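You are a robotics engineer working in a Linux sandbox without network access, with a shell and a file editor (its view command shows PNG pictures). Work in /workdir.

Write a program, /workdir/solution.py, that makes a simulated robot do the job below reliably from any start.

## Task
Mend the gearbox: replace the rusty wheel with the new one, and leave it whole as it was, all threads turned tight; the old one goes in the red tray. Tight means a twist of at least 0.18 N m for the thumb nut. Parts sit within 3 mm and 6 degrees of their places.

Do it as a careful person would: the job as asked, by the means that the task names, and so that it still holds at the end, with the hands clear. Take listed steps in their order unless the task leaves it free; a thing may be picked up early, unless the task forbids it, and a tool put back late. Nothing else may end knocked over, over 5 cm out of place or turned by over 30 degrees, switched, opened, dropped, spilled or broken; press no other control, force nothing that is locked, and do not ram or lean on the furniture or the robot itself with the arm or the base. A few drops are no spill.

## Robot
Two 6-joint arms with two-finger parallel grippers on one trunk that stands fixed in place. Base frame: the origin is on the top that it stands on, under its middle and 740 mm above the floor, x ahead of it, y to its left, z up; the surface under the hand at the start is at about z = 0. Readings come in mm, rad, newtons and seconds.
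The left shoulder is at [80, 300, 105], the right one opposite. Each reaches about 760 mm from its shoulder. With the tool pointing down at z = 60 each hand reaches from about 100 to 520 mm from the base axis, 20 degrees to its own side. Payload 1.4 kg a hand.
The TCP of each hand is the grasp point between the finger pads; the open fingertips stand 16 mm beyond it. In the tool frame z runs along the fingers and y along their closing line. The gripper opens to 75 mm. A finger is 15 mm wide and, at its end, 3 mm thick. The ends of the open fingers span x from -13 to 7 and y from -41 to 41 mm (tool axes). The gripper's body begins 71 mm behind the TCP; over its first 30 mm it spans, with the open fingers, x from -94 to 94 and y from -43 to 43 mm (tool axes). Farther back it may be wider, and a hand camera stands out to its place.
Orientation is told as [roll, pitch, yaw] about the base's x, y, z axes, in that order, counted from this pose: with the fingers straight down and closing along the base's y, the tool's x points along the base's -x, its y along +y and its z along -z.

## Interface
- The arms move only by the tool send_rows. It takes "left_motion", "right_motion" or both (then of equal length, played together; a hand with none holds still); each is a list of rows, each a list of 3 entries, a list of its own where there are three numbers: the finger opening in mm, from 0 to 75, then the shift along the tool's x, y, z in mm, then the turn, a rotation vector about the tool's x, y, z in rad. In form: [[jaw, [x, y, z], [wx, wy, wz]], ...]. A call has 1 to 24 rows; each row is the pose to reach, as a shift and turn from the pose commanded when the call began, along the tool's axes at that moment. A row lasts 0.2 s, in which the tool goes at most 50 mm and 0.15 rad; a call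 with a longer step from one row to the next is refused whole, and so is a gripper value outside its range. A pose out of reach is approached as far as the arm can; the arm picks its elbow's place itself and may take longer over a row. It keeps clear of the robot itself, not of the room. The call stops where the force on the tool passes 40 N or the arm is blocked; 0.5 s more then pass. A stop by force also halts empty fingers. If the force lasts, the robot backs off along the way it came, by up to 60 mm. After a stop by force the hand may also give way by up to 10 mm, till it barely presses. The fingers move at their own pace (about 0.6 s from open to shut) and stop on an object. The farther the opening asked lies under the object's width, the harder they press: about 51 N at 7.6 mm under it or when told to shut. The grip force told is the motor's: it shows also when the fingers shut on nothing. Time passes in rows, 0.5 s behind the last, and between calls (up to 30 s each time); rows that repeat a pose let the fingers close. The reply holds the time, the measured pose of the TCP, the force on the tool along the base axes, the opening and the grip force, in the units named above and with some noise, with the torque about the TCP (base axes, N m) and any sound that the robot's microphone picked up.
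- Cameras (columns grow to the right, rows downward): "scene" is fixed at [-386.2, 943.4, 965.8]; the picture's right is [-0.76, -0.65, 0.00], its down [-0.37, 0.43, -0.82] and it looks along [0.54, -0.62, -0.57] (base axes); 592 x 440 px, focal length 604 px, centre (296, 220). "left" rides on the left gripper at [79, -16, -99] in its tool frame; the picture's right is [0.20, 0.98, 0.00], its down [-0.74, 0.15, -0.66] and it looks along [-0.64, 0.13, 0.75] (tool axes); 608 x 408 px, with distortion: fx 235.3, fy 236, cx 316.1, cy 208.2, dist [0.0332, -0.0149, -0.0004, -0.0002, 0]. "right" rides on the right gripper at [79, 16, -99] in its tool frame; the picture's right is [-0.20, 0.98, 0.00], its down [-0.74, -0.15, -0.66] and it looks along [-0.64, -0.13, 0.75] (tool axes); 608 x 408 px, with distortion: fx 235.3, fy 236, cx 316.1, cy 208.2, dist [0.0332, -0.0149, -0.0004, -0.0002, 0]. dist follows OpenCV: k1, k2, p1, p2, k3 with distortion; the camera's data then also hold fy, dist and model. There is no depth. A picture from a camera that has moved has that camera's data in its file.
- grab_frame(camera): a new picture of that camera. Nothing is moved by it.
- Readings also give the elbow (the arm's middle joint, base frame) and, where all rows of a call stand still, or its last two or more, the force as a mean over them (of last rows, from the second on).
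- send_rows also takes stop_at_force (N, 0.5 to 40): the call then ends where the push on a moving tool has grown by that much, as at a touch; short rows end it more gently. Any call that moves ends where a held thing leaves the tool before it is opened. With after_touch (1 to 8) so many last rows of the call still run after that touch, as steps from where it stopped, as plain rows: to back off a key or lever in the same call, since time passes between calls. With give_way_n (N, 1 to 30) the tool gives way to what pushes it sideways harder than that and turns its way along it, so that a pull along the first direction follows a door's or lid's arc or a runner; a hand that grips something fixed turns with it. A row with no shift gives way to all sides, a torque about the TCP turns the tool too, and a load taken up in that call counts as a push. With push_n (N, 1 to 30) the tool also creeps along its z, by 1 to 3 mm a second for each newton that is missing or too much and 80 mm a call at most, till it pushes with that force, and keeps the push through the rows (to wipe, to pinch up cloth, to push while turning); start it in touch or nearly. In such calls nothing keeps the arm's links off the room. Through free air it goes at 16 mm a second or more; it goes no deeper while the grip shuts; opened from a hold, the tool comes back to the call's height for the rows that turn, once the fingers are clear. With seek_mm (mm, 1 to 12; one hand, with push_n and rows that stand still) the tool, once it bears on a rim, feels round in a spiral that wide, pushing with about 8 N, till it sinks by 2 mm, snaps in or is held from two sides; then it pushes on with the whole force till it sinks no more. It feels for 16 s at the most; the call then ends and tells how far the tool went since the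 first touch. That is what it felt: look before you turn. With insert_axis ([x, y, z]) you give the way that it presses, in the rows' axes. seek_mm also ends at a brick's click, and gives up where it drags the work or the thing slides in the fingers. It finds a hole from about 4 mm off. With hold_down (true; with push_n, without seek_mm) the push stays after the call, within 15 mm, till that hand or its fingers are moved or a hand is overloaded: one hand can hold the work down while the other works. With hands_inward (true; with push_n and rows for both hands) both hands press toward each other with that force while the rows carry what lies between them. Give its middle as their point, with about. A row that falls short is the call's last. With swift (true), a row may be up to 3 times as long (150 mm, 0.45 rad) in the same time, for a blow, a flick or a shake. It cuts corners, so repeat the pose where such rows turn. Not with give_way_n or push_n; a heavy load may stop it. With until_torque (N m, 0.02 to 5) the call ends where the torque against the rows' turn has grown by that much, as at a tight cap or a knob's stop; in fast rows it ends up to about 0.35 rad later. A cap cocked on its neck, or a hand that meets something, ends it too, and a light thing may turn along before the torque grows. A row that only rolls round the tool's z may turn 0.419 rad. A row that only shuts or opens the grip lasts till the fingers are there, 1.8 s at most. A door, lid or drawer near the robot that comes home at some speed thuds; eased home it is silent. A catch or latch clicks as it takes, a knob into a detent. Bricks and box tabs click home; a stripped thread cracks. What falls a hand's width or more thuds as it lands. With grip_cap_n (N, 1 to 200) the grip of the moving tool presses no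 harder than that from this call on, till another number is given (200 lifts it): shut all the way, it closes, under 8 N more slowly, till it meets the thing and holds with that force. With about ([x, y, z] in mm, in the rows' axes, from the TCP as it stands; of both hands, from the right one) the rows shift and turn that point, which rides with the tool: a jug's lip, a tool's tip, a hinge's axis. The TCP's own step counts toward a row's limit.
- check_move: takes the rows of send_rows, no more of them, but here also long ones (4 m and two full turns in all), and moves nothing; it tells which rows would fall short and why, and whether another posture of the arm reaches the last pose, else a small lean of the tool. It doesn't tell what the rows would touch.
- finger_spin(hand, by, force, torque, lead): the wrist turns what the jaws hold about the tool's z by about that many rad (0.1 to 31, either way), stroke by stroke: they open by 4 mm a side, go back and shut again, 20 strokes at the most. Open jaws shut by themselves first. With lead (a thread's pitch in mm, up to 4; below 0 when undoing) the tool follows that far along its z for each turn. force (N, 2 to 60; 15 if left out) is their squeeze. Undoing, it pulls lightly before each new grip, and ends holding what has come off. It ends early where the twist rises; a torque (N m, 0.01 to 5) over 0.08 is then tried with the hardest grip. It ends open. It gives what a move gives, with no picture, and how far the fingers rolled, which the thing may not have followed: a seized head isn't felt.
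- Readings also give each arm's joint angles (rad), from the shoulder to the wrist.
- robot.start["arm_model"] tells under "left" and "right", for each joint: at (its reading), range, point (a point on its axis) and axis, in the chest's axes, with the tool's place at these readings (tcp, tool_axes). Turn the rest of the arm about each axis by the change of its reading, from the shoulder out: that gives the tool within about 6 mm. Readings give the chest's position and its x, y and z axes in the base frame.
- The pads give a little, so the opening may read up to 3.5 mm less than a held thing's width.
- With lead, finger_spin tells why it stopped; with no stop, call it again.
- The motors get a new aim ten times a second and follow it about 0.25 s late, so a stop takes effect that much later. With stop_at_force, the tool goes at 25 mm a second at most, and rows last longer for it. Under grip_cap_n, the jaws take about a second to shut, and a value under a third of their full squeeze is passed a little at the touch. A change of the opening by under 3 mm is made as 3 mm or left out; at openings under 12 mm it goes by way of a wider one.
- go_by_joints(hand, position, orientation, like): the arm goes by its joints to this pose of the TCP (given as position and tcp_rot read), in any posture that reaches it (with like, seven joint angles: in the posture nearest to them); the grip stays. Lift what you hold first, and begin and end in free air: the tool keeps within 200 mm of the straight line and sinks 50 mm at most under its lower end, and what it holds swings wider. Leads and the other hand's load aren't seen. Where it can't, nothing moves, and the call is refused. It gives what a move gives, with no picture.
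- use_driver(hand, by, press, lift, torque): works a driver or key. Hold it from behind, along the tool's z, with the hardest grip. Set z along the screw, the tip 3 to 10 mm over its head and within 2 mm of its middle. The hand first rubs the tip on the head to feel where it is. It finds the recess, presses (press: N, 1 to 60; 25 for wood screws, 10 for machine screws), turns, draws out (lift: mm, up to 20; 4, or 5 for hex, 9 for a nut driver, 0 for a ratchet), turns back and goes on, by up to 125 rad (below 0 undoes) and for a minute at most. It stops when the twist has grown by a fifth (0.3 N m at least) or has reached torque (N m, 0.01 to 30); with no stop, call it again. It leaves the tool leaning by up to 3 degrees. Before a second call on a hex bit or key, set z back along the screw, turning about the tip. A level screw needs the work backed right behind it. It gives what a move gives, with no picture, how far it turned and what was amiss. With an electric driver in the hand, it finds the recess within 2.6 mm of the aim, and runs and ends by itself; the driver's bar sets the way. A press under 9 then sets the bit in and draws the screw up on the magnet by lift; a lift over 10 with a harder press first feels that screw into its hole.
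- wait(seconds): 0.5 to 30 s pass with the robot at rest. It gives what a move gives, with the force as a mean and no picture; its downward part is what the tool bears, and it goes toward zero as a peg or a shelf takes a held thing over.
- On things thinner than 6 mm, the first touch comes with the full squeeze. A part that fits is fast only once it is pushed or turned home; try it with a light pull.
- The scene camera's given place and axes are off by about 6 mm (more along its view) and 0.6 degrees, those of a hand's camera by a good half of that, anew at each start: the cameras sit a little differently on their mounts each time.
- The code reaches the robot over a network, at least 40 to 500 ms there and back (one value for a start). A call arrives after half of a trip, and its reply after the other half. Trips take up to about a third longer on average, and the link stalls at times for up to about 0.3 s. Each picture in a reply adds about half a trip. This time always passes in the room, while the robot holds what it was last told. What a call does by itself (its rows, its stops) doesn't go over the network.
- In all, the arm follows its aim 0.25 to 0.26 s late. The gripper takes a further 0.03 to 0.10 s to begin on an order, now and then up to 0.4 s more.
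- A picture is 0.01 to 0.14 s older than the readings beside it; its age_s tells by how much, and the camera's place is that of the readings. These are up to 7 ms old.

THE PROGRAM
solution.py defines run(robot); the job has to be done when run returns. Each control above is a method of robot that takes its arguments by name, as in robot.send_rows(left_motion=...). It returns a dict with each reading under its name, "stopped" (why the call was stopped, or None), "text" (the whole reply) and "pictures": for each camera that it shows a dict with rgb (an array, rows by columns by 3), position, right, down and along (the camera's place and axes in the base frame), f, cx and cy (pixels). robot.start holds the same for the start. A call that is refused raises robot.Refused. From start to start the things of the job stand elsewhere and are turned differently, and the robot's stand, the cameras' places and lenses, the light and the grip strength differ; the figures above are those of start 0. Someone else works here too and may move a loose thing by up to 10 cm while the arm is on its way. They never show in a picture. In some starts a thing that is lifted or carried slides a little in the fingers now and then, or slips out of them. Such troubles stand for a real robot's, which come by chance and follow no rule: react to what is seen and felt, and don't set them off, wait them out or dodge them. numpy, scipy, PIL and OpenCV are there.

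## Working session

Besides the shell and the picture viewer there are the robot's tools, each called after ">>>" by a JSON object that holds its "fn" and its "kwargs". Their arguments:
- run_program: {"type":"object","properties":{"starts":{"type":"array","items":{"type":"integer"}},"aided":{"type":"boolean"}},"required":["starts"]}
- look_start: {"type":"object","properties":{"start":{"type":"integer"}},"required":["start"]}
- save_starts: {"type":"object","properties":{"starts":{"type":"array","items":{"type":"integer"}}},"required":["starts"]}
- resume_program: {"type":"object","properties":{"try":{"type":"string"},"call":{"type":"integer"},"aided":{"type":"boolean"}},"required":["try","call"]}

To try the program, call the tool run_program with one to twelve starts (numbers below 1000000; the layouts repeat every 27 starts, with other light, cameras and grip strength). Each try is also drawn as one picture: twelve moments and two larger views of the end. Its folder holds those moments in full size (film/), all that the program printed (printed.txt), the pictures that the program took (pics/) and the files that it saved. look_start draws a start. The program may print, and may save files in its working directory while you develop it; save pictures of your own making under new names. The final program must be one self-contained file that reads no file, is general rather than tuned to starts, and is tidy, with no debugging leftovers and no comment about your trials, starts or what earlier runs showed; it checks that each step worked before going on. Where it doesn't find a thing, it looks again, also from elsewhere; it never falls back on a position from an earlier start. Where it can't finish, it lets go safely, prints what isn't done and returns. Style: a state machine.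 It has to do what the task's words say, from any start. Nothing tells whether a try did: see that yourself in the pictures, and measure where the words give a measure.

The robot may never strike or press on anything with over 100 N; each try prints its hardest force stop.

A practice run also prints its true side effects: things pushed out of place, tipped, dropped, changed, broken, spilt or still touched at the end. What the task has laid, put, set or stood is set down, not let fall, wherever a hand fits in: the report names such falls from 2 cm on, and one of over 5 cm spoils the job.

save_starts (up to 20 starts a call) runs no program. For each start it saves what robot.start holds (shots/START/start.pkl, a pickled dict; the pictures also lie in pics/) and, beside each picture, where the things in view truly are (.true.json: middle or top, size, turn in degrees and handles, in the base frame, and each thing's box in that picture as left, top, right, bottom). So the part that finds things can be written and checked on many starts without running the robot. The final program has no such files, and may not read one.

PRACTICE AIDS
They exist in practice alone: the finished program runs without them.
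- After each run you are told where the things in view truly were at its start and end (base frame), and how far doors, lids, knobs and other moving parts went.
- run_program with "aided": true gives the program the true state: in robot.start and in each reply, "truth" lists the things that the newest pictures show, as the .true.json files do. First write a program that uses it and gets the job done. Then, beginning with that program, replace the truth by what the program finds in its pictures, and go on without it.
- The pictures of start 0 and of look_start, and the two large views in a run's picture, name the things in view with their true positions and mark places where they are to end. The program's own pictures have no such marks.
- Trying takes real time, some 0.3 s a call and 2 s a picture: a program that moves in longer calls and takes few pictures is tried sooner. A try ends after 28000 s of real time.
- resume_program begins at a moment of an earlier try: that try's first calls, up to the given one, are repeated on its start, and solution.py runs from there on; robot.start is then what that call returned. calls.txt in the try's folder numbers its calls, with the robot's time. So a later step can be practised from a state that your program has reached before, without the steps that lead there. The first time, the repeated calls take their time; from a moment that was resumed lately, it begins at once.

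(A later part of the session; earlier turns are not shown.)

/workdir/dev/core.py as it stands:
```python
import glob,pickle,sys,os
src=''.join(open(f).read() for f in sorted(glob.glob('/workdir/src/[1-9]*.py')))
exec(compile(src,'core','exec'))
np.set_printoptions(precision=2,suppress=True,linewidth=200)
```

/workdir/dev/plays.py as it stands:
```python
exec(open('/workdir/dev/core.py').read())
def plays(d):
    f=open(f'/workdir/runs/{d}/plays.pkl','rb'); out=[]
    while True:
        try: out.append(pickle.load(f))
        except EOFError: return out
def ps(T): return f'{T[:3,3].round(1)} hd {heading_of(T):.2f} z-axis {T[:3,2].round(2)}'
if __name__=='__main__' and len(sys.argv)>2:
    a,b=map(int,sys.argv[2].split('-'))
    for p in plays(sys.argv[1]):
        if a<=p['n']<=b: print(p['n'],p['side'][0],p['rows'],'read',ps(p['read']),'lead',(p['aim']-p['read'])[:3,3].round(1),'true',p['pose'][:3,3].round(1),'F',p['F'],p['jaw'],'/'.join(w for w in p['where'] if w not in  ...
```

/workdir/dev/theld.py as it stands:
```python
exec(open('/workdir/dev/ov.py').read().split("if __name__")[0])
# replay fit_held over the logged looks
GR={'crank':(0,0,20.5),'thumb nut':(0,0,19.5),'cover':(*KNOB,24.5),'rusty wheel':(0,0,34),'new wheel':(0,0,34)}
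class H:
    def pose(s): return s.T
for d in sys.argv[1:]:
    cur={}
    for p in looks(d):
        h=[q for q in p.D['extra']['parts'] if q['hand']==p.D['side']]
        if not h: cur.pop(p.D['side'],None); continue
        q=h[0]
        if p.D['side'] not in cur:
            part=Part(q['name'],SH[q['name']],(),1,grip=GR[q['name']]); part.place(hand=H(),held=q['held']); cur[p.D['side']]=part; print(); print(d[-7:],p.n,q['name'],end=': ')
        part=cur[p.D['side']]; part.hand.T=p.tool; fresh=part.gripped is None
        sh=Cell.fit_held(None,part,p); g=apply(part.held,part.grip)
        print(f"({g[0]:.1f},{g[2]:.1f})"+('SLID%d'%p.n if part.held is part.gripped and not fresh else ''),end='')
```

```bash
cd /workdir && cat src/80_fit.py src/90_job.py; cat dev/dbg.py dev/mk.sh
```

```text
# ---------------------------------------------------------------- fitting parts

THREAD_START = 54.2   # height of a nut's underside where its thread takes
TIGHT = 0.45          # N m as the motors tell it, which includes their friction


class Fitter(Handler):
    """Puts parts on their pins and works the thumb nuts."""

    def height_of(self, part):
        return self.pose_of(part)[2, 3]

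    def line_up(self, part, seat, height):
        """Holds the part over its seat, by looks at both."""
        hand = part.hand

        def tool():
            return self.box @ raised(seat, height - seat[2, 3]) @ inverse(part.held)

        hand.move(tool(), pace=10)
        for _ in range(5):
            hand.settle(tool(), 0.35, 0.9, 0.006 if part is self.cover else 0.014)
            self.see_box(hand)
            error = gap(hand.pose(), tool())
            if norm(error[:2]) < 0.5 and abs(error[5]) < (0.007 if part is self.cover else 0.03):
                return
            if norm(error[:2]) > 8:
                raise Trouble("the gearbox has moved")

    def sink(self, part, floor, push):
        """Lowers a part till it stops, and wiggles it where it stops above the floor. True if it gets there."""
        hand, wiggles = part.hand, [4.0, 3.2, 2.4]
        for _ in range(24):
            before = self.height_of(part)
            lead = 5.5 if before > part.entry - 3 else push
            hand.shift(-UP * max(0.0, min(5.0, lead + hand.lead() + np.clip(before - floor, 0, 2))), pace=2.5)
            if before - self.height_of(part) > 0.4 or hand.lead() > 1 - lead:
                continue
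            if self.height_of(part) < floor + min(3.0, (part.entry - floor) / 2):
                return True
            if not wiggles:
                break
            hand.wiggle(wiggles.pop(), 0.015 if part is self.cover else 0.06)
        return False

    def insert(self, part, seat, floor, push=6.0):
        """Brings a held part down on its pin or pins."""
        hand = part.hand
        self.travel(hand, self.box @ raised(seat, 76 - seat[2, 3]) @ inverse(part.held))
        self.see_box(hand)
        for _ in range(3):
            self.line_up(part, seat, part.entry + 2.5)
            if self.sink(part, floor, push):
                return
            self.draw_up(part, part.entry + 5)
        raise Trouble(f"the {part.name} doesn't go on")

    def seat_for(self, part, seat):
        """Fetches a part for a seat, and returns that seat turned as suits the hand."""
        goal = self.fetch(part, lambda: part.alike(self.box @ seat))
        return inverse(self.box) @ goal

    def sits(self, part, picture):
        """Does the picture show the part in its seat?"""
        guesses = [raised(part.mounted, z) for z in (0, 3)]
        pose, share = self.fit_mounted(part, picture, guesses, [0.4, 0.4, 3, 0.01, 0.01, 0.05])
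        return share > 0.28 and abs(pose[2, 3] - part.seat[2, 3]) < 2.2

    def check_seat(self, part, hand):
        for roll in (0.0, 0.7, -0.7, None):
            picture = self.sight_box(hand)
            if picture and self.sits(part, picture):
                return
            if roll is not None:
                self.view(self.pose_of(part)[:3, 3], roll, [hand])
        raise Trouble(f"the {part.name} doesn't sit in its place")

    # -------- thumb nuts

    def axis_of(self, nut):
        return apply(self.box @ nut.mounted, nut.grip)

    def heading_in(self, hand, low, high):
        middle = (low + high) / 2
        return middle + wrap(heading_of(hand.pose()) - middle)

    def regrip(self, hand, nut, start, end):
        hand.grip(nut.jaw - 2)
        if not hand.twirl(self.axis_of(nut), start, end):
            raise Trouble("the hand was stopped beside a thumb nut")
        self.squeeze(hand, nut)

    def tug(self, hand):
        """Pulls lightly. Returns how far the hand has risen; 0, and goes back, if it is held."""
        aim, before = hand.aim, hand.pose()[2, 3]
        hand.shift(UP * (8.5 - hand.lead()), pace=4)
        if hand.pose()[2, 3] - before > 2.5:
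            return hand.pose()[2, 3] - before
        hand.glide(aim)
        return 0.0

    def unscrew(self, nut):
        """Turns a nut till a light pull takes it off its stud."""
        hand = self.reach_for(nut, leans=(0.0,))
        low, high = hand.roll_span(self.axis_of(nut))
        heading, rise = self.heading_in(hand, low, high), (high - low) / (2 * np.pi) * THREAD
        for _ in range(18):
            self.regrip(hand, nut, heading, low)
            step = min(rise, THREAD_START - nut.mounted[2, 3])
            if not hand.twirl(self.axis_of(nut), low, high, step):
                raise Trouble("a thumb nut doesn't turn")
            nut.mounted, heading = raised(nut.mounted, step), high
            if nut.mounted[2, 3] > THREAD_START - 0.7:
                aim, lifted = hand.aim, self.tug(hand)
                if lifted:
                    nut.mounted = raised(nut.mounted, lifted)
                    self.take(hand, nut)
                    if self.draw_up(nut, nut.entry + 6):
                        return
                    nut.place(mounted=raised(nut.seat, THREAD_START - nut.seat[2, 3]))
                    hand.glide(aim)
        raise Trouble("a thumb nut doesn't come off")

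    def start_thread(self, nut, seat):
        """Sets a held nut on its stud, turns it back and then on, and tries whether its thread has taken."""
        hand = nut.hand
        self.insert(nut, seat, THREAD_START)
        point = apply(self.box @ raised(seat, THREAD_START - seat[2, 3]), nut.grip)
        point[2] = hand.pose()[2, 3] - 3
        low, high = hand.roll_span(point)
        rise = (high - low) / (2 * np.pi) * THREAD
        hand.twirl(point, self.heading_in(hand, low, high), high)
        hand.twirl(point, self.heading_in(hand, low, high), low, -rise)
        if self.tug(hand):
            raise Trouble("a thumb nut's thread hasn't taken")
        nut.place(mounted=raised(seat, THREAD_START - rise - seat[2, 3]))

    def twist(self, hand):
        return hand.reading("moment")[2]

    def tighten(self, hand, nut, heading):
        """Small turns till the twist is enough. Returns the new heading, and whether it is."""
        most = 0.0
        for count in range(12):
            hand.twirl(self.axis_of(nut), heading, heading - 0.06)
            heading, most = heading - 0.06, max(most, self.twist(hand))
            if most > TIGHT or (count > 3 and most < 0.17):
                break
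        return heading, most > 0.75 * TIGHT

    def screw_down(self, hand, nut):
        """Turns a gripped nut down its stud till it is tight, and lets go of it."""
        low, high = hand.roll_span(self.axis_of(nut))
        heading = self.heading_in(hand, low, high)
        for _ in range(20):
            if heading - low < 1.0:
                self.regrip(hand, nut, heading, high)
                heading = high
            step = min((heading - low) / (2 * np.pi) * THREAD, nut.mounted[2, 3] - nut.seat[2, 3])
            ran = hand.twirl(self.axis_of(nut) - UP, heading, low, -step, until_torque=0.26)
            nut.mounted, heading = raised(nut.mounted, -step), self.heading_in(hand, low, high)
            if not ran or self.twist(hand) > 0.25:
                if heading - low < 0.8:
                    self.regrip(hand, nut, heading, low + 2)
                    heading = low + 2
                heading, tight = self.tighten(hand, nut, heading)
                if tight:
                    hand.grip(nut.jaw)
                    hand.shift(UP * 30, pace=12)
                    return
        raise Trouble("a thumb nut doesn't get tight")


# ---------------------------------------------------------------- the job

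class Step(Enum):
    SURVEY = "find the gearbox, the new wheel and the red tray"
    CRANK_OFF = "take off the crank"
    NUTS_OFF = "take off the thumb nuts"
    COVER_OFF = "take off the cover"
    OLD_WHEEL_OUT = "put the rusty wheel in the red tray"
    NEW_WHEEL_IN = "put in the new wheel"
    COVER_ON = "put the cover back"
    NUTS_ON = "turn the thumb nuts on tight"
    CRANK_ON = "put the crank back"
    INSPECT = "look the work over"
    DONE = "done"


class Job(Fitter):
    """One method for each step. Each can be begun again after trouble, and returns the step that follows."""

    def __init__(self, robot):
        super().__init__(robot)
        self.tight = set()

    def survey(self):
        for hand in self.hands:
            if not hand.calibrated:
                if not hand.find_camera():
                    self.retire(hand)
                    hand.find_camera()
                self.locate_box(hand)
            self.locate_box(hand)
            for outward, radius in ((-0.75, 205), (-0.2, 260), (0.35, 205)):
                self.overlook(hand, outward, radius)
                picture = self.look(hand)
                for part in (self.tray, self.new):
                    if part.lying is None and self.spot(part, picture):
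                        part.lose(part.lying)
        self.locate(self.tray)
        self.locate(self.new)
        return Step.CRANK_OFF

    def put_aside(self, part):
        if part.mounted is not None:
            self.pick(part, self.berth(part)[0])
        if part.hand:
            self.park(part)
        if part.lost:
            self.locate(part)

    def crank_off(self):
        self.table.reserve([])
        self.table.reserve(self.berth(self.cover)[1])
        self.put_aside(self.crank)
        return Step.NUTS_OFF

    def nuts_off(self):
        for nut in self.nuts:
            if nut.mounted is not None:
                self.unscrew(nut)
            self.put_aside(nut)
        return Step.COVER_OFF

    def cover_off(self):
        self.table.reserve([])
        self.put_aside(self.cover)
        return Step.OLD_WHEEL_OUT

    def in_tray(self, part):
        if part.lying is None or part.lost or self.tray.lost:
            return False
        return (abs(apply(inverse(self.tray.lying), part.lying[:3, 3])) < (55, 40, 12)).all()

    def old_wheel_out(self):
        old, tray = self.old, self.tray
        for _ in range(4):
            self.locate(tray)
            self.locate(old)
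            if self.in_tray(old):
                return Step.NEW_WHEEL_IN
            goal = self.fetch(old, lambda: old.alike(flat(*tray.lying[:2, 3], 4)))
            self.travel(old.hand, raised(goal, CRUISE) @ inverse(old.held))
            if not self.spot(tray, self.look(old.hand)):
                tray.lose(tray.lying)
            elif norm(gap(goal, tray.lying)[:2]) < 12:
                self.set_down(old, goal)
        raise Trouble("the rusty wheel is not in the tray")

    def brass_turn(self, hand):
        """By how much the brass wheel is turned from how it stood."""
        brass = self.brass
        guesses = [brass.mounted @ flat(0, 0, 0, k * TOOTH / 4) for k in (0, 1, -1, 2)]
        pose, share = self.fit_mounted(brass, self.see_box(hand), guesses, [0.2, 0.2, 0.2, 0.002, 0.002, 0.2])
        if share > 0.25:
            brass.mounted = brass.seat @ flat(0, 0, 0, wrap(yaw_of(pose) - yaw_of(brass.seat), TOOTH))
        return yaw_of(brass.mounted) - yaw_of(brass.seat)

    def mount(self, part, seat):
        self.insert(part, seat, seat[2, 3])
        hand = part.hand
        self.let_go(part, mounted=seat)
        self.check_seat(part, hand)
        return hand

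    def new_wheel_in(self):
        new = self.new
        seat = self.seat_for(new, new.seat)
        self.travel(new.hand, self.box @ raised(seat, 48) @ inverse(new.held))
        hand = self.mount(new, seat @ flat(0, 0, 0, -self.brass_turn(new.hand)))
        self.brass_turn(hand)
        return Step.COVER_ON

    def cover_on(self):
        self.mount(self.cover, self.seat_for(self.cover, self.cover.seat))
        return Step.NUTS_ON

    def nuts_on(self):
        for nut in self.nuts:
            if nut in self.tight:
                continue
            if nut.mounted is None:
                seat = self.seat_for(nut, nut.seat)
                hand = nut.hand
                self.start_thread(nut, seat)
            else:
                hand = self.reach_for(nut, leans=(0.0,))
                self.squeeze(hand, nut)
            self.screw_down(hand, nut)
            self.check_seat(nut, hand)
            self.tight.add(nut)
        return Step.CRANK_ON

    def crank_on(self):
        crank = self.crank
        turn = yaw_of(self.brass.mounted) - yaw_of(self.brass.seat)
        seat = self.seat_for(crank, crank.seat @ flat(0, 0, 0, turn))
        self.insert(crank, seat, seat[2, 3], push=20)
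        hand = crank.hand
        hand.shift(UP * (-2.5 - hand.lead()))
        hand.glide(turned(hand.aim, -turn * UP, hand.aim[:3, 3]))
        self.let_go(crank, mounted=crank.seat)
        self.check_seat(crank, hand)
        return Step.INSPECT

    def inspect(self):
        for part in (self.tray, self.old):
            if not part.hand:
                part.lose(part.lying)
        self.old_wheel_out()
        return Step.DONE

    def recover(self):
        """Frees every hand that carries nothing from what it may be gripping."""
        for hand in self.hands:
            if not hand.load and hand.jaw == 0:
                hand.grip(min(OPEN, hand.opening + 14))

    def withdraw(self):
        """Sets down what is held, and takes the hands out of the way."""
        for hand in self.hands:
            try:
                self.recover()
                if hand.load:
                    self.park(hand.load)
                self.retire(hand)
            except Trouble as trouble:
                print(f"The {hand.side} hand is not clear: {trouble}.")

    def work(self, step):
        failures = Counter()
        while step is not Step.DONE and failures[step] < 5:
            try:
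                self.recover()
                step = getattr(self, step.name.lower())()
            except Trouble as trouble:
                failures[step] += 1
                print(f"Trouble with '{step.value}': {trouble}.")
        self.withdraw()
        left = list(Step)[list(Step).index(step):-1]
        print("Not done: " + "; ".join(s.value for s in left) + "." if left else "The gearbox is mended.")


def run(robot):
    Job(robot).work(Step.SURVEY)


# ======== development hooks (not part of the final program)
import pickle, os, re, time, functools, traceback, sys
np.set_printoptions(precision=2,suppress=True,linewidth=220)
def brief(r):
    t=' | '.join(l for l in r['text'].split('\n') if not any(l.startswith(k) for k in('left_','right_','chest','time','left joints allow','right joints allow','taken')))
    return t[:400]
class DBG: fresh=False; n=0; link=None; job=None; depth=0; log=[]; save=True
import builtins
def say(*a): builtins.print(f'[{DBG.n} {DBG.link.last["time"] if DBG.link else 0:.0f}s]'+' '*DBG.depth,*a,file=open('log.txt','a'))
def print(*a): say('PRINT',*a); builtins.print(f'[{DBG.n}]',*a)
_call=Link.call
def call(self,name,**a):
    r=_call(self,name,**a); DBG.n+=1; DBG.link=self
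    b=brief(r)
    if b: say(f'!! {name}: {b}')
    return r
Link.call=call
_play=Hand.play
def play(self,aims,jaw=None,**k):
    a0=self.aim
    try: return _play(self,aims,jaw,**k)
    finally:
        pickle.dump(dict(n=DBG.n,side=self.side,a0=a0,aim=self.aim,known=not self.stopped,rows=len(aims),read=self.read_pose(),q=self.read_joints(),F=self.reading('force'),M=self.reading('moment'),jaw=self.opening,load=self.load and self.load.name,pose=self.pose(),t=self.link.last['time'],where=[f.name for f in traceback.extract_stack()[-6:-1]]),open('plays.pkl','ab'))
Hand.play=play
def snapshot():
    j=DBG.job
    return dict(box=j.box,parts=[dict(name=p.name,mounted=p.mounted,lying=p.lying,lost=p.lost,hand=p.hand and p.hand.side,held=p.held,gripped=p.gripped) for p in j.parts],bare=np.packbits(j.table.bare),state=j.state,spread=j.spread)
_look=Hand.look
def look(self):
    p=_look(self); L=self.link.last; p.n=DBG.n
    if DBG.save: pickle.dump(dict(data={k:v for k,v in L['pictures'][self.side].items()},side=self.side,tool=self.pose(),C=self.camera,opening=self.opening,q=self.read_joints(),truth=L.get('truth'),time=L['time'],extra=snapshot(),where=[f.name for f in traceback.extract_stack()[:-1] if f.name not in('w','look')][-5:]),open(f'look_{DBG.n:04d}.pkl','wb'))
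    return p
Hand.look=look
def hs(h):
    T=h.pose(); return f'{h.side[0]} p={T[:3,3].round(1)} hd={heading_of(T):.2f} tilt={tilt_of(T):.2f} lead={(h.aim[:3,3]-h.read_pose()[:3,3]).round(1)} F={h.reading("force")} Mz={h.reading("moment")[2]} jaw={h.opening}'
def nm(x):
    if isinstance(x,Part): return x.name
    if isinstance(x,Hand): return x.side
    if isinstance(x,np.ndarray) and x.shape==(4,4): return f'<{x[0,3]:.1f},{x[1,3]:.1f},{x[2,3]:.1f} y{np.degrees(yaw_of(x if x[2,2]>0 else x[:3,:3]@DOWN)):.1f} t{np.degrees(tilt_of(x)):.1f}>'
    if isinstance(x,(float,np.floating)): return f'{x:.2f}'
    if isinstance(x,tuple): return '('+', '.join(map(nm,x))+')'
    if isinstance(x,(bool,np.bool_,int,Enum)) or x is None: return str(x)
    if isinstance(x,np.ndarray) and x.size<7: return str(x)
    return '.'
def trace(cls,name,before=True,after=None):
    f=getattr(cls,name)
    def w(self,*a,**k):
        if isinstance(self,Cell): DBG.job=self
        if before: say(f'> {name}',*map(nm,a))
        DBG.depth+=before
        try: r=f(self,*a,**k)
        finally: DBG.depth-=before
        if after: say(f'< {name}',*([] if before else map(nm,a)),'=',nm(r),after(self,*a))
        return r
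    setattr(cls,name,w)
no=lambda *a:''
for n in 'survey crank_off nuts_off cover_off old_wheel_out new_wheel_in cover_on nuts_on crank_on inspect withdraw locate pick park insert unscrew screw_down'.split(): trace(Job,n)
trace(Job,'travel',False,lambda s,h,*a:hs(h))
trace(Job,'tug',False,lambda s,h,*a:hs(h))
trace(Job,'berth',False,no)
for n in 'choose_grip parking_spot fit_mounted sits brass_turn'.split(): trace(Job,n,False,no)
trace(Job,'find_box',False,no)
_fh=Job.fit_held
def fh(self,part,pic):
    DBG.fresh=part.gripped is None; return _fh(self,part,pic)
Job.fit_held=fh
trace(Job,'fit_held',False,lambda s,p,*a:f'grip at {apply(p.held,p.grip)} axis {p.held[:2,2]} yaw {np.degrees(yaw_of(DOWN@p.held[:3,:3])):.1f}'+(' SLID' if p.held is p.gripped and not DBG.fresh else ''))
trace(Job,'spot',False,lambda s,p,*a:nm(p.lying)+f' merit {s.merit:.2f}')
for n in 'close_in squeeze tighten regrip'.split(): trace(Job,n,False,lambda s,h,*a:hs(h))
for n in 'draw_up line_up sink'.split(): trace(Job,n,False,lambda s,p,*a:hs(p.hand)+f' under={s.pose_of(p)[2,3]:.1f}')
trace(Job,'set_down',False,no)
trace(Hand,'wiggle',False,lambda h,*a:hs(h))
trace(Hand,'twirl',False,lambda h,*a:hs(h))
trace(Hand,'find_camera',False,no)
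PLAIN=(np.ndarray,float,int,bool,str,type(None),np.floating,np.bool_)
def plain(o): return {k:v for k,v in o.__dict__.items() if isinstance(v,PLAIN)}
def save_state(j,step):
    pickle.dump(dict(step=step,n=DBG.n,start=DBG.start,job=plain(j),table=plain(j.table),hands=[plain(h) for h in j.hands],parts=[({k:getattr(p,k) for k in KEEP if hasattr(p,k)},p.hand and p.hand.side) for p in j.parts],used=j.used_spots,tight=[n in j.tight for n in j.nuts]),open(f'state_{DBG.n:04d}.pkl','wb'))
KEEP='mounted lying lost held gripped'.split()
def hook(name):
    f=getattr(Job,name)
    def w(self):
        save_state(self,name.upper()); return f(self)
    setattr(Job,name,w)
for st in list(Step)[:-1]: hook(st.name.lower())
RESUME=None
def run(robot):
    if RESUME:
        S=pickle.load(open(RESUME,'rb')); now=dict(robot.start)
        class Shim:
            start={**S['start'],**now}; Refused=robot.Refused
            def __getattr__(self,k): return getattr(robot,k)
        Shim.start['arm_model']=S['start']['arm_model']
        j=Job(Shim()); DBG.n=S['n']; DBG.start=S['start']; j.__dict__.update(S['job']); j.table.__dict__.update(S['table'])
        for h,d in zip(j.hands,S['hands']): h.__dict__.update(d)
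        for p,(d,side) in zip(j.parts,S['parts']):
            p.__dict__.update(d); p.hand=next((h for h in j.hands if h.side==side),None)
            if p.hand: p.hand.load=p
        j.used_spots=S['used']; j.tight={n for n,t in zip(j.nuts,S['tight']) if t}; step=Step[S['step']]
    else:
        DBG.start={k:v for k,v in robot.start.items() if k!='pictures'}; j=Job(robot); step=Step.SURVEY
    DBG.job=j; DBG.link=j.link
    try: j.work(step)
    except Exception: print(traceback.format_exc())
    print('END',j.link.last['time'])
#!/bin/sh
cd /workdir; cat src/[1-9]*.py dev/dbg.py $1 > solution.py; python3 -m py_compile solution.py
```

```bash
cd /workdir && ls runs/020 && ls runs/020/* | head -40 && cat dev/lab.py dev/ov.py dev/plays.py dev/theld.py
```

```text
ls: cannot access 'runs/020': No such file or directory
```

```bash
cd /workdir && ls; ls runs | tail -30; cat dev/lab.py dev/ov.py dev/plays.py dev/theld.py
```

```text
__pycache__
dev
mont.py
pics
runs
shots
solution.py
src
start0
tab.py
017_start18
017_start19
017_start23
017_start4
017_start9
018_start27
018_start28
018_start31
018_start32
018_start36
018_start38
018_start40
018_start41
018_start45
018_start46
018_start48
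018_start50
019_start0
020_start58
020_start59
020_start63
020_start65
020_start67
020_start68
020_start72
020_start73
020_start75
020_start77
020_start81
020_start82
exec(open('/workdir/dev/core.py').read())
def load_look(f):
    D=pickle.load(open(f,'rb')); p=Picture(D['data']); p.rgb=np.asarray(D['data']['rgb']); p.D=D; p.n=int(f[-8:-4]); p.file=f
    if D['side']!='scene':
        p.free_rows=GRIPPER_ROW; p.camera=D['tool']@D['C']; p.own=[(finger_shape(round(D["opening"])),D['tool'])]; p.tool=D['tool']
    return p
def looks(d,*sel):
    fs=sorted(glob.glob(f'/workdir/runs/{d}/look_*.pkl'))
    if sel: fs=[f for f in fs if any((s[0]<=int(f[-8:-4])<=s[1]) if isinstance(s,tuple) else s==int(f[-8:-4]) for s in sel)]
    return [load_look(f) for f in fs]
def draw(pic,items,sc=3,box=None,gam=0.75,rad=18,label=None):
    im=(255*(pic.rgb[:,:,::-1]/255.)**gam).astype(np.uint8)
    im=cv2.resize(im,None,fx=sc,fy=sc,interpolation=cv2.INTER_CUBIC)
    for uv,col in items:
        for p in uv:
            if np.isfinite(p).all() and abs(p).max()<2000: cv2.circle(im,(int(((p[0]+.5)*sc-.5)*16),int(((p[1]+.5)*sc-.5)*16)),rad,col,-1,cv2.LINE_AA,4)
    if box is not None:
        box=np.clip(box,0,[pic.width,pic.height]*2); im=im[int(box[1]*sc):int(box[3]*sc),int(box[0]*sc):int(box[2]*sc)].copy()
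    if im.size==0: im=np.zeros((20,20,3),np.uint8)
    cv2.putText(im,label or str(getattr(pic,'n','')),(4,14),0,0.5,(0,255,255),1)
    return im
def show(pic,shape,T,sc=4,half=55,others=(),**k):
    r=pic.visible(shape,T,others); uv=pic.project(apply(T,r[:,:3])); c=uv.mean(0) if len(uv) else pic.project(T[:3,3]); h=np.broadcast_to(half,2)
    return draw(pic,[(uv,(0,255,0))],sc,np.r_[c-h,c+h].round(),**k)
def tile(ims,nc,out='/tmp/g.png'):
    H=max(i.shape[0] for i in ims); W=max(i.shape[1] for i in ims)
    ims=[np.pad(i,((0,H-i.shape[0]),(0,W-i.shape[1]),(0,0))) for i in ims]
    while len(ims)%nc: ims.append(ims[0]*0)
    cv2.imwrite(out,np.vstack([np.hstack(ims[i:i+nc]) for i in range(0,len(ims),nc)]))
def bundle(build,PAR,data,fixed=(),sched=((3,1.5),(3,1),(2,.7),(2,.6)),prior=0.3):
    """data: dicts pic,T,(others,damp,build)"""
    names=[k for k in PAR if k not in fixed]; P0=dict(PAR); PAR=dict(PAR)
    for reach,sig in sched:
        cache={}; M=[]
        for d in data:
            b=d.get('build',build)
            if b not in cache:
                S=b(PAR); A=S.table; dP=[]
                for k in names:
                    q=dict(PAR); q[k]+=1e-3; B=b(q).table
                    dP.append((B[:,:3]-A[:,:3])*1e3 if len(B)==len(A) else A[:,:3]*0)
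                S.table=np.c_[A,np.arange(len(A))]; cache[b]=(S,np.stack(dP,-1))
            S,dP=cache[b]; pic=d['pic']; rows=pic.visible(S,d['T'],d.get('others',())); seen=inverse(pic.camera)@d['T']
            uv,n=pic.outline(apply(seen,rows[:,:3]),rows[:,3:6]@seen[:3,:3].T)
            M.append((rows,dP[rows[:,14].astype(int)],uv,n)+pic.edges(uv,n,reach))
        x=np.zeros(len(names))
        for it in range(5):
            H=np.eye(len(names))*prior; b=-prior*(x+np.array([PAR[k]-P0[k] for k in names])); keep=[]; ee=[]
            for d,(rows,dP,uv,n,off,st) in zip(data,M):
                T=d['T']; pic=d['pic']; P=apply(T,rows[:,:3]+dP@x); cur=pic.project(P); res=((cur-uv)*n).sum(1)
                o,w=nearest_edges(off,st,res,sig); w=w*rows[:,13]
                g=np.stack([((pic.project(P+0.01*e)-cur)*n).sum(1)*100 for e in np.eye(3)],1); c=T[:3,3]
                Jp=np.c_[g,np.cross(P-c,g)]; Jm=np.einsum('ni,nik->nk',g@T[:3,:3],dP); r=o-res
                Hp=np.linalg.inv(Jp.T@(Jp*w[:,None])+np.diag(d.get('damp',[.01]*3+[100]*3))); Hpm=Jp.T@(Jm*w[:,None]); bp=Jp.T@(w*r)
                H+=Jm.T@(Jm*w[:,None])-Hpm.T@Hp@Hpm; b+=Jm.T@(w*r)-Hpm.T@Hp@bp; keep.append((Hp,Hpm,bp)); ee.append(np.sqrt((w*r*r).sum()/w.sum())); d['q']=w.sum()/rows[:,13].sum()
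            dx=np.linalg.solve(H,b); x+=dx
            for d,(Hp,Hpm,bp) in zip(data,keep): d['T']=nudged(d['T'],Hp@(bp-Hpm@dx))
        for k,v in zip(names,x): PAR[k]+=v
        print(reach,sig,'rms',np.mean(ee).round(3),'q',np.mean([d['q'] for d in data]).round(3))
    print({k:round(float(v),2) for k,v in PAR.items()})
    return PAR
# overlay: out dir scale ncols numbers
exec(open('/workdir/dev/lab.py').read())
SH={'crank':crank_shape(),'thumb nut':nut_shape(),'cover':cover_shape(),'rusty wheel':wheel_shape(),'new wheel':wheel_shape(),'brass wheel':brass_shape(),'red tray':tray_shape()}; HS=housing_shape()
def items(p):
    E=p.D['extra']; out=[]
    if E['box'] is not None: out.append((HS,E['box'],(0,255,0)))
    for q in E['parts']:
        if q['hand']==p.D['side']: out.append((SH[q['name']],p.tool@q['held'],(0,255,255)))
        elif q['mounted'] is not None and E['box'] is not None: out.append((SH[q['name']],E['box']@q['mounted'],(0,255,0)))
        elif q['lying'] is not None: out.append((SH[q['name']],q['lying'],(0,0,255) if q['lost'] else (255,255,0)))
    return out
def overlay(p,sc,box=(0,0,608,300),rad=12):
    I=items(p); L=[]
    for i,(s,T,c) in enumerate(I):
        r=p.visible(s,T,[(a,b) for k,(a,b,_) in enumerate(I) if k!=i]); L.append((p.project(apply(T,r[:,:3])),c))
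    return draw(p,L,sc,np.array(box),rad=rad,gam=0.85,label=f"{p.n}{p.D['side'][0]} {p.D['where'][-2]}")
if __name__=='__main__' and len(sys.argv)>3:
    sel=[tuple(map(int,a.split('-'))) if '-' in a else int(a) for a in sys.argv[4:]]
    tile([overlay(p,float(sys.argv[2]),rad=0 if float(sys.argv[2])<1 else 10) for p in looks(sys.argv[1],*sel)],int(sys.argv[3]))
exec(open('/workdir/dev/core.py').read())
def plays(d):
    f=open(f'/workdir/runs/{d}/plays.pkl','rb'); out=[]
    while True:
        try: out.append(pickle.load(f))
        except EOFError: return out
def ps(T): return f'{T[:3,3].round(1)} hd {heading_of(T):.2f} z-axis {T[:3,2].round(2)}'
if __name__=='__main__' and len(sys.argv)>2:
    a,b=map(int,sys.argv[2].split('-'))
    for p in plays(sys.argv[1]):
        if a<=p['n']<=b: print(p['n'],p['side'][0],p['rows'],'read',ps(p['read']),'lead',(p['aim']-p['read'])[:3,3].round(1),'true',p['pose'][:3,3].round(1),'F',p['F'],p['jaw'],'/'.join(w for w in p['where'] if w not in 'w play glide'),*([p['q'].round(2)] if len(sys.argv)>3 else []))
exec(open('/workdir/dev/ov.py').read().split("if __name__")[0])
# replay fit_held over the logged looks
GR={'crank':(0,0,20.5),'thumb nut':(0,0,19.5),'cover':(*KNOB,24.5),'rusty wheel':(0,0,34),'new wheel':(0,0,34)}
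class H:
    def pose(s): return s.T
for d in sys.argv[1:]:
    cur={}
    for p in looks(d):
        h=[q for q in p.D['extra']['parts'] if q['hand']==p.D['side']]
        if not h: cur.pop(p.D['side'],None); continue
        q=h[0]
        if p.D['side'] not in cur:
            part=Part(q['name'],SH[q['name']],(),1,grip=GR[q['name']]); part.place(hand=H(),held=q['held']); cur[p.D['side']]=part; print(); print(d[-7:],p.n,q['name'],end=': ')
        part=cur[p.D['side']]; part.hand.T=p.tool; fresh=part.gripped is None
        sh=Cell.fit_held(None,part,p); g=apply(part.held,part.grip)
        print(f"({g[0]:.1f},{g[2]:.1f})"+('SLID%d'%p.n if part.held is part.gripped and not fresh else ''),end='')
```

```bash
cd /workdir && cat dev/core.py; for s in 58 82 67 59; do echo == $s; grep -n -B6 -A3 -E "other arm|leant|posture" runs/020_start$s/log.txt | cut -c1-260 | head -60; done
```

```text
import glob,pickle,sys,os
src=''.join(open(f).read() for f in sorted(glob.glob('/workdir/src/[1-9]*.py')))
exec(compile(src,'core','exec'))
np.set_printoptions(precision=2,suppress=True,linewidth=200)
== 58
496-[578 855s]    < spot rusty wheel . = False <393.8,-250.3,2.8 y-119.7 t0.5> merit 0.07
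497-[579 859s]    < travel right <232.8,-320.1,150.0 y22.9 t8.6> 75.00 = None r p=[ 243.2 -320.5  150.9] hd=0.44 tilt=0.15 lead=[-10.2   0.4  -0.9] F=[1.5, -0.3, 1.2] Mz=0.04 jaw=75.0
498-[580 859s]    < spot rusty wheel . = False <393.8,-250.3,2.8 y-119.7 t0.5> merit 0.07
499-[581 861s]    < travel right <253.1,-198.1,150.0 y56.0 t8.6> 75.00 = None r p=[ 256.8 -198.8  150. ] hd=1.01 tilt=0.14 lead=[-3.6  0.9 -0. ] F=[1.1, -0.3, 0.7] Mz=-0.01 jaw=75.0
500-[582 861s]    < spot rusty wheel . = False <393.8,-250.3,2.8 y-119.7 t0.5> merit 0.43
501-[583 866s]    < travel right <255.0,-385.0,150.0 y-22.9 t5.7> = None r p=[ 266.4 -384.3  152.3] hd=-0.36 tilt=0.10 lead=[-11.1  -0.8  -2.4] F=[-0.3, 0.0, -0.5] Mz=0.01 jaw=75.0
502:[585 873s]    !! send_rows: left hand out of reach, approached as far as the arm can: row 3 (row 3: the arm would meet the other arm; short by 6.0 mm and 0.0 rad)
503-[585 873s] PRINT Trouble with 'look the work over': the left hand was stopped on its way.
504-[585 873s] > inspect
505-[585 873s]  > old_wheel_out
== 82
492-[583 951s]    < travel right <328.0,-352.5,150.0 y15.1 t8.6> 75.00 = None r p=[ 341.2 -347.6  151. ] hd=0.30 tilt=0.15 lead=[-13.1  -4.5  -1.2] F=[1.3, -0.1, 0.6] Mz=-0.01 jaw=74.8
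493-[584 951s]    < spot rusty wheel . = False <386.4,-344.8,3.1 y-120.1 t0.6> merit 0.07
494-[585 954s]    < travel right <353.2,-315.6,150.0 y22.9 t8.6> 75.00 = None r p=[ 362.6 -311.2  151.2] hd=0.43 tilt=0.15 lead=[-9.5 -4.1 -1.1] F=[0.2, 0.2, -0.1] Mz=-0.02 jaw=74.8
495-[586 954s]    < spot rusty wheel . = False <386.4,-344.8,3.1 y-120.1 t0.6> merit 0.07
496-[587 957s]    < travel right <233.2,-315.6,150.0 y22.9 t8.6> 75.00 = None r p=[ 245.2 -313.1  152.1] hd=0.44 tilt=0.15 lead=[-12.1  -2.1  -2.1] F=[1.1, 0.8, 1.6] Mz=0.03 jaw=74.8
497-[588 957s]    < spot rusty wheel . = False <386.4,-344.8,3.1 y-120.1 t0.6> merit 0.07
498:[590 965s]    !! send_rows: left hand out of reach, approached as far as the arm can: row 5 (row 5: the arm would meet the other arm; short by 14.0 mm and 0.017 rad)
499-[590 965s] PRINT Trouble with 'look the work over': the left hand was stopped on its way.
500-[590 965s] > inspect
501-[590 965s]  > old_wheel_out
== 67
515-[703 957s]    < travel left <255.0,385.0,150.0 y22.9 t5.7> = None l p=[254.2 382.4 147.5] hd=0.41 tilt=0.10 lead=[0.7 2.5 2.3] F=[-0.3, -1.0, -1.4] Mz=0.03 jaw=75.1
516-[704 961s]    < travel right <166.3,-61.6,150.0 y92.8 t8.6> 75.00 = None r p=[166.4 -65.5 149.7] hd=1.61 tilt=0.13 lead=[-0.2  3.7  0.4] F=[-0.4, -1.5, -0.4] Mz=0.0 jaw=74.5
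517-[705 961s]    < spot thumb nut . = False <102.3,357.9,0.5 y-7.3 t0.1> merit 0.42
518-[707 968s]    < travel right <255.0,-385.0,150.0 y-22.9 t5.7> = None r p=[ 254.7 -385.9  151.5] hd=-0.39 tilt=0.10 lead=[ 0.3  0.9 -1.5] F=[0.6, 1.7, -1.3] Mz=0.0 jaw=74.5
519-[708 973s]    < travel left <311.4,26.2,150.0 y-17.7 t20.1> 75.00 = None l p=[309.5  29.9 147.3] hd=-0.31 tilt=0.35 lead=[ 2.3 -3.6  2.6] F=[-1.2, 1.6, -1.3] Mz=-0.04 jaw=75.1
520-[709 973s]    < spot thumb nut . = False <102.3,357.9,0.5 y-7.3 t0.1> merit 0.26
521:[710 977s]    !! send_rows: left hand out of reach, approached as far as the arm can: row 15 (row 15: the arm would meet the other arm; short by 10.0 mm and 0.017 rad) | the left forearm leant on something, up to 11 N | stops so far: 1 | stopped in row 16 
522-[710 977s] PRINT Trouble with 'turn the thumb nuts on tight': the left hand was stopped on its way.
523-[710 977s] > nuts_on
524-[710 977s]  > pick thumb nut .
--
623-[777 1134s]    !! send_rows: stops so far: 1
624-[777 1134s]    < travel right <255.0,-385.0,150.0 y-22.9 t5.7> = None r p=[ 255.7 -386.2  151.8] hd=-0.38 tilt=0.10 lead=[-0.8  1.  -1.9] F=[0.5, 0.3, 1.1] Mz=0.01 jaw=74.5
625-[778 1139s]    !! send_rows: stops so far: 1
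626-[778 1139s]    < travel left <348.0,418.0,150.0 y99.2 t31.5> 75.00 = None l p=[347.2 417.5 149.8] hd=1.73 tilt=0.55 lead=[0.9 0.6 0.1] F=[-2.0, -0.3, -0.5] Mz=0.02 jaw=75.1
627-[779 1139s]    < spot thumb nut . = False <313.6,578.0,0.1 y1.0 t0.1> merit 0.17
628-[780 1144s]    !! send_rows: stops so far: 1
629:[781 1146s]    !! send_rows: right hand out of reach, approached as far as the arm can: row 4 (row 4: the arm would meet the other arm; short by 11.0 mm and 0.017 rad) | stops so far: 1
630-[781 1146s] PRINT Trouble with 'turn the thumb nuts on tight': the right hand was stopped on its way.
631-[781 1146s] > nuts_on
632-[781 1146s]  > pick thumb nut .
633-[781 1146s]   > locate thumb nut
634:[782 1147s]    !! send_rows: right hand out of reach, approached as far as the arm can: row 3 (row 3: the arm would meet the other arm; short by 18.0 mm and 0.035 rad) | stops so far: 1
635-[782 1147s] PRINT Trouble with 'turn the thumb nuts on tight': the right hand was stopped on its way.
636-[782 1147s] > withdraw
637-[783 1152s]  !! send_rows: stops so far: 1
== 59
484-[556 1006s]    < travel right <301.6,-356.3,150.0 y12.1 t8.6> 75.00 = None r p=[ 317.9 -352.   151.7] hd=0.26 tilt=0.16 lead=[-16.   -5.1  -1.8] F=[0.0, 0.3, 0.7] Mz=-0.04 jaw=74.9
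485-[557 1006s]    < spot rusty wheel . = False <360.8,-357.4,2.9 y-149.6 t0.5> merit 0.25
486-[558 1010s]    < travel right <351.7,-310.0,150.0 y22.9 t8.6> 75.00 = None r p=[ 364.2 -303.7  151.8] hd=0.45 tilt=0.16 lead=[-12.2  -6.9  -1.9] F=[-2.0, -1.3, -1.4] Mz=0.05 jaw=74.9
487-[559 1010s]    < spot rusty wheel . = False <360.8,-357.4,2.9 y-149.6 t0.5> merit 0.07
488-[560 1013s]    < travel right <231.7,-310.0,150.0 y22.9 t8.6> 75.00 = None r p=[ 245.7 -307.6  150. ] hd=0.45 tilt=0.16 lead=[-13.8  -3.   -0.2] F=[1.6, 0.8, -0.4] Mz=0.01 jaw=74.9
489-[561 1013s]    < spot rusty wheel . = False <360.8,-357.4,2.9 y-149.6 t0.5> merit 0.23
490:[563 1021s]    !! send_rows: left hand out of reach, approached as far as the arm can: row 4 (row 4: the arm can't take that pose from this posture; short by 4.0 mm and 0.0 rad)
491-[563 1021s] PRINT Trouble with 'look the work over': the left hand was stopped on its way.
492-[563 1021s] > inspect
493-[563 1021s]  > old_wheel_out
```

```bash
cd /workdir && python3 dev/plays.py 020_start58 581-587 q; python3 dev/plays.py 020_start82 586-592 q;  python3 dev/plays.py 020_start67 706-712 q; python3 dev/plays.py 020_start59 559-565 q; sed -n 584,586p runs/020_start58/calls.txt | cut -c1-600
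```

```text
581 r 10 read [ 253.1 -192.1  151.4] hd 0.98 z-axis [ 0.08  0.16 -0.98] lead [-3.6  0.9 -0. ] true [ 256.8 -198.8  150. ] F [1.1, -0.3, 0.7] 75.0 glimpse/view/travel [ 0.52 -0.18  1.86  1.3   1.47 -0.45]
583 r 21 read [ 269.9 -377.3  153.9] hd -0.39 z-axis [ 0.13 -0.01 -0.99] lead [-11.1  -0.8  -2.4] true [ 266.4 -384.3  152.3] F [-0.3, 0.0, -0.5] 75.0 travel/retire/travel [-0.38 -0.13  1.81  1.33  1.54  0.01]
585 l 31 read [ 162.8 -211.   145.8] hd -0.68 z-axis [ 0.48 -0.37 -0.8 ] lead [0. 0. 0.] true [ 154.9 -220.6  148.6] F [-0.2, 9.8, -3.5] 74.7 glimpse/view/travel [1.46 0.75 0.78 1.14 2.02 0.67]
587 l 30 read [241.8 382.2 147.6] hd 0.44 z-axis [ 0.06  0.04 -1.  ] lead [2.7 2.  1.6] true [252.4 383.  148.5] F [-1.0, -1.6, -0.7] 74.7 travel/retire/travel [-0.42 -0.17  1.88  1.36  1.58  0.02]
587 r 11 read [ 237.3 -314.   152. ] hd 0.46 z-axis [ 0.11  0.09 -0.99] lead [-12.1  -2.1  -2.1] true [ 245.2 -313.1  152.1] F [1.1, 0.8, 1.6] 74.8 glimpse/view/travel [-0.05 -0.31  1.96  1.38  1.48 -0.5 ]
590 l 33 read [ 128.5 -215.6  155.8] hd -0.71 z-axis [ 0.43 -0.45 -0.78] lead [0. 0. 0.] true [ 144.7 -207.2  151.6] F [0.5, 7.0, -3.5] 74.8 glimpse/view/travel [1.52 0.65 0.92 1.03 2.   0.69]
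592 l 30 read [261.4 376.8 147.8] hd 0.41 z-axis [ 0.13  0.04 -0.99] lead [1.9 2.2 2. ] true [253.2 382.8 148. ] F [-1.3, -0.6, -1.1] 74.8 travel/retire/travel [-0.38 -0.17  1.88  1.3   1.56  0.03]
707 r 27 read [ 269.5 -378.8  153.5] hd -0.35 z-axis [ 0.16 -0.04 -0.99] lead [ 0.3  0.9 -1.5] true [ 254.7 -385.9  151.5] F [0.6, 1.7, -1.3] 74.5 travel/retire/travel [-0.37 -0.16  1.84  1.3   1.55 -0.02]
708 l 20 read [312.9  56.3 144.3] hd -0.24 z-axis [ 0.28 -0.03 -0.96] lead [ 2.3 -3.6  2.6] true [309.5  29.9 147.3] F [-1.2, 1.6, -1.3] 75.1 glimpse/view/travel [0.79 0.24 1.46 1.21 1.75 0.53]
710 l 18 read [ 178.5 -205.7  144.4] hd -0.66 z-axis [ 0.49 -0.33 -0.81] lead [0. 0. 0.] true [ 150.4 -226.4  151.5] F [-0.1, -2.0, 0.8] 75.1 glimpse/view/travel [1.43 0.78 0.71 1.2  2.03 0.67]
712 l 30 read [232.5 388.3 151.5] hd 0.48 z-axis [ 0.02  0.01 -1.  ] lead [ 2.6 -0.1 -0.2] true [252.4 385.3 150.2] F [1.5, 0.3, 0.1] 75.1 travel/retire/travel [-0.47 -0.15  1.85  1.41  1.57  0.  ]
560 r 11 read [ 254.5 -301.3  152.9] hd 0.51 z-axis [ 0.18  0.08 -0.98] lead [-13.8  -3.   -0.2] true [ 245.7 -307.6  150. ] F [1.6, 0.8, -0.4] 74.9 glimpse/view/travel [ 0.04 -0.31  1.96  1.31  1.5  -0.47]
563 l 31 read [ 149.2 -234.3  146.8] hd -0.80 z-axis [ 0.47 -0.39 -0.79] lead [0. 0. 0.] true [ 138.6 -244.4  150.6] F [0.5, 4.0, -0.8] 74.5 glimpse/view/travel [1.5  1.   0.31 1.35 2.02 0.59]
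565 l 31 read [243.2 382.4 143.8] hd 0.33 z-axis [ 0.08  0.   -1.  ] lead [3.2 3.4 4.9] true [251.9 381.7 145. ] F [-0.9, -1.4, -1.4] 74.5 travel/retire/travel [-0.43 -0.17  1.9   1.34  1.54 -0.09]
584 872.0 s send_rows
585 873.1 s send_rows
586 878.6 s send_rows
```

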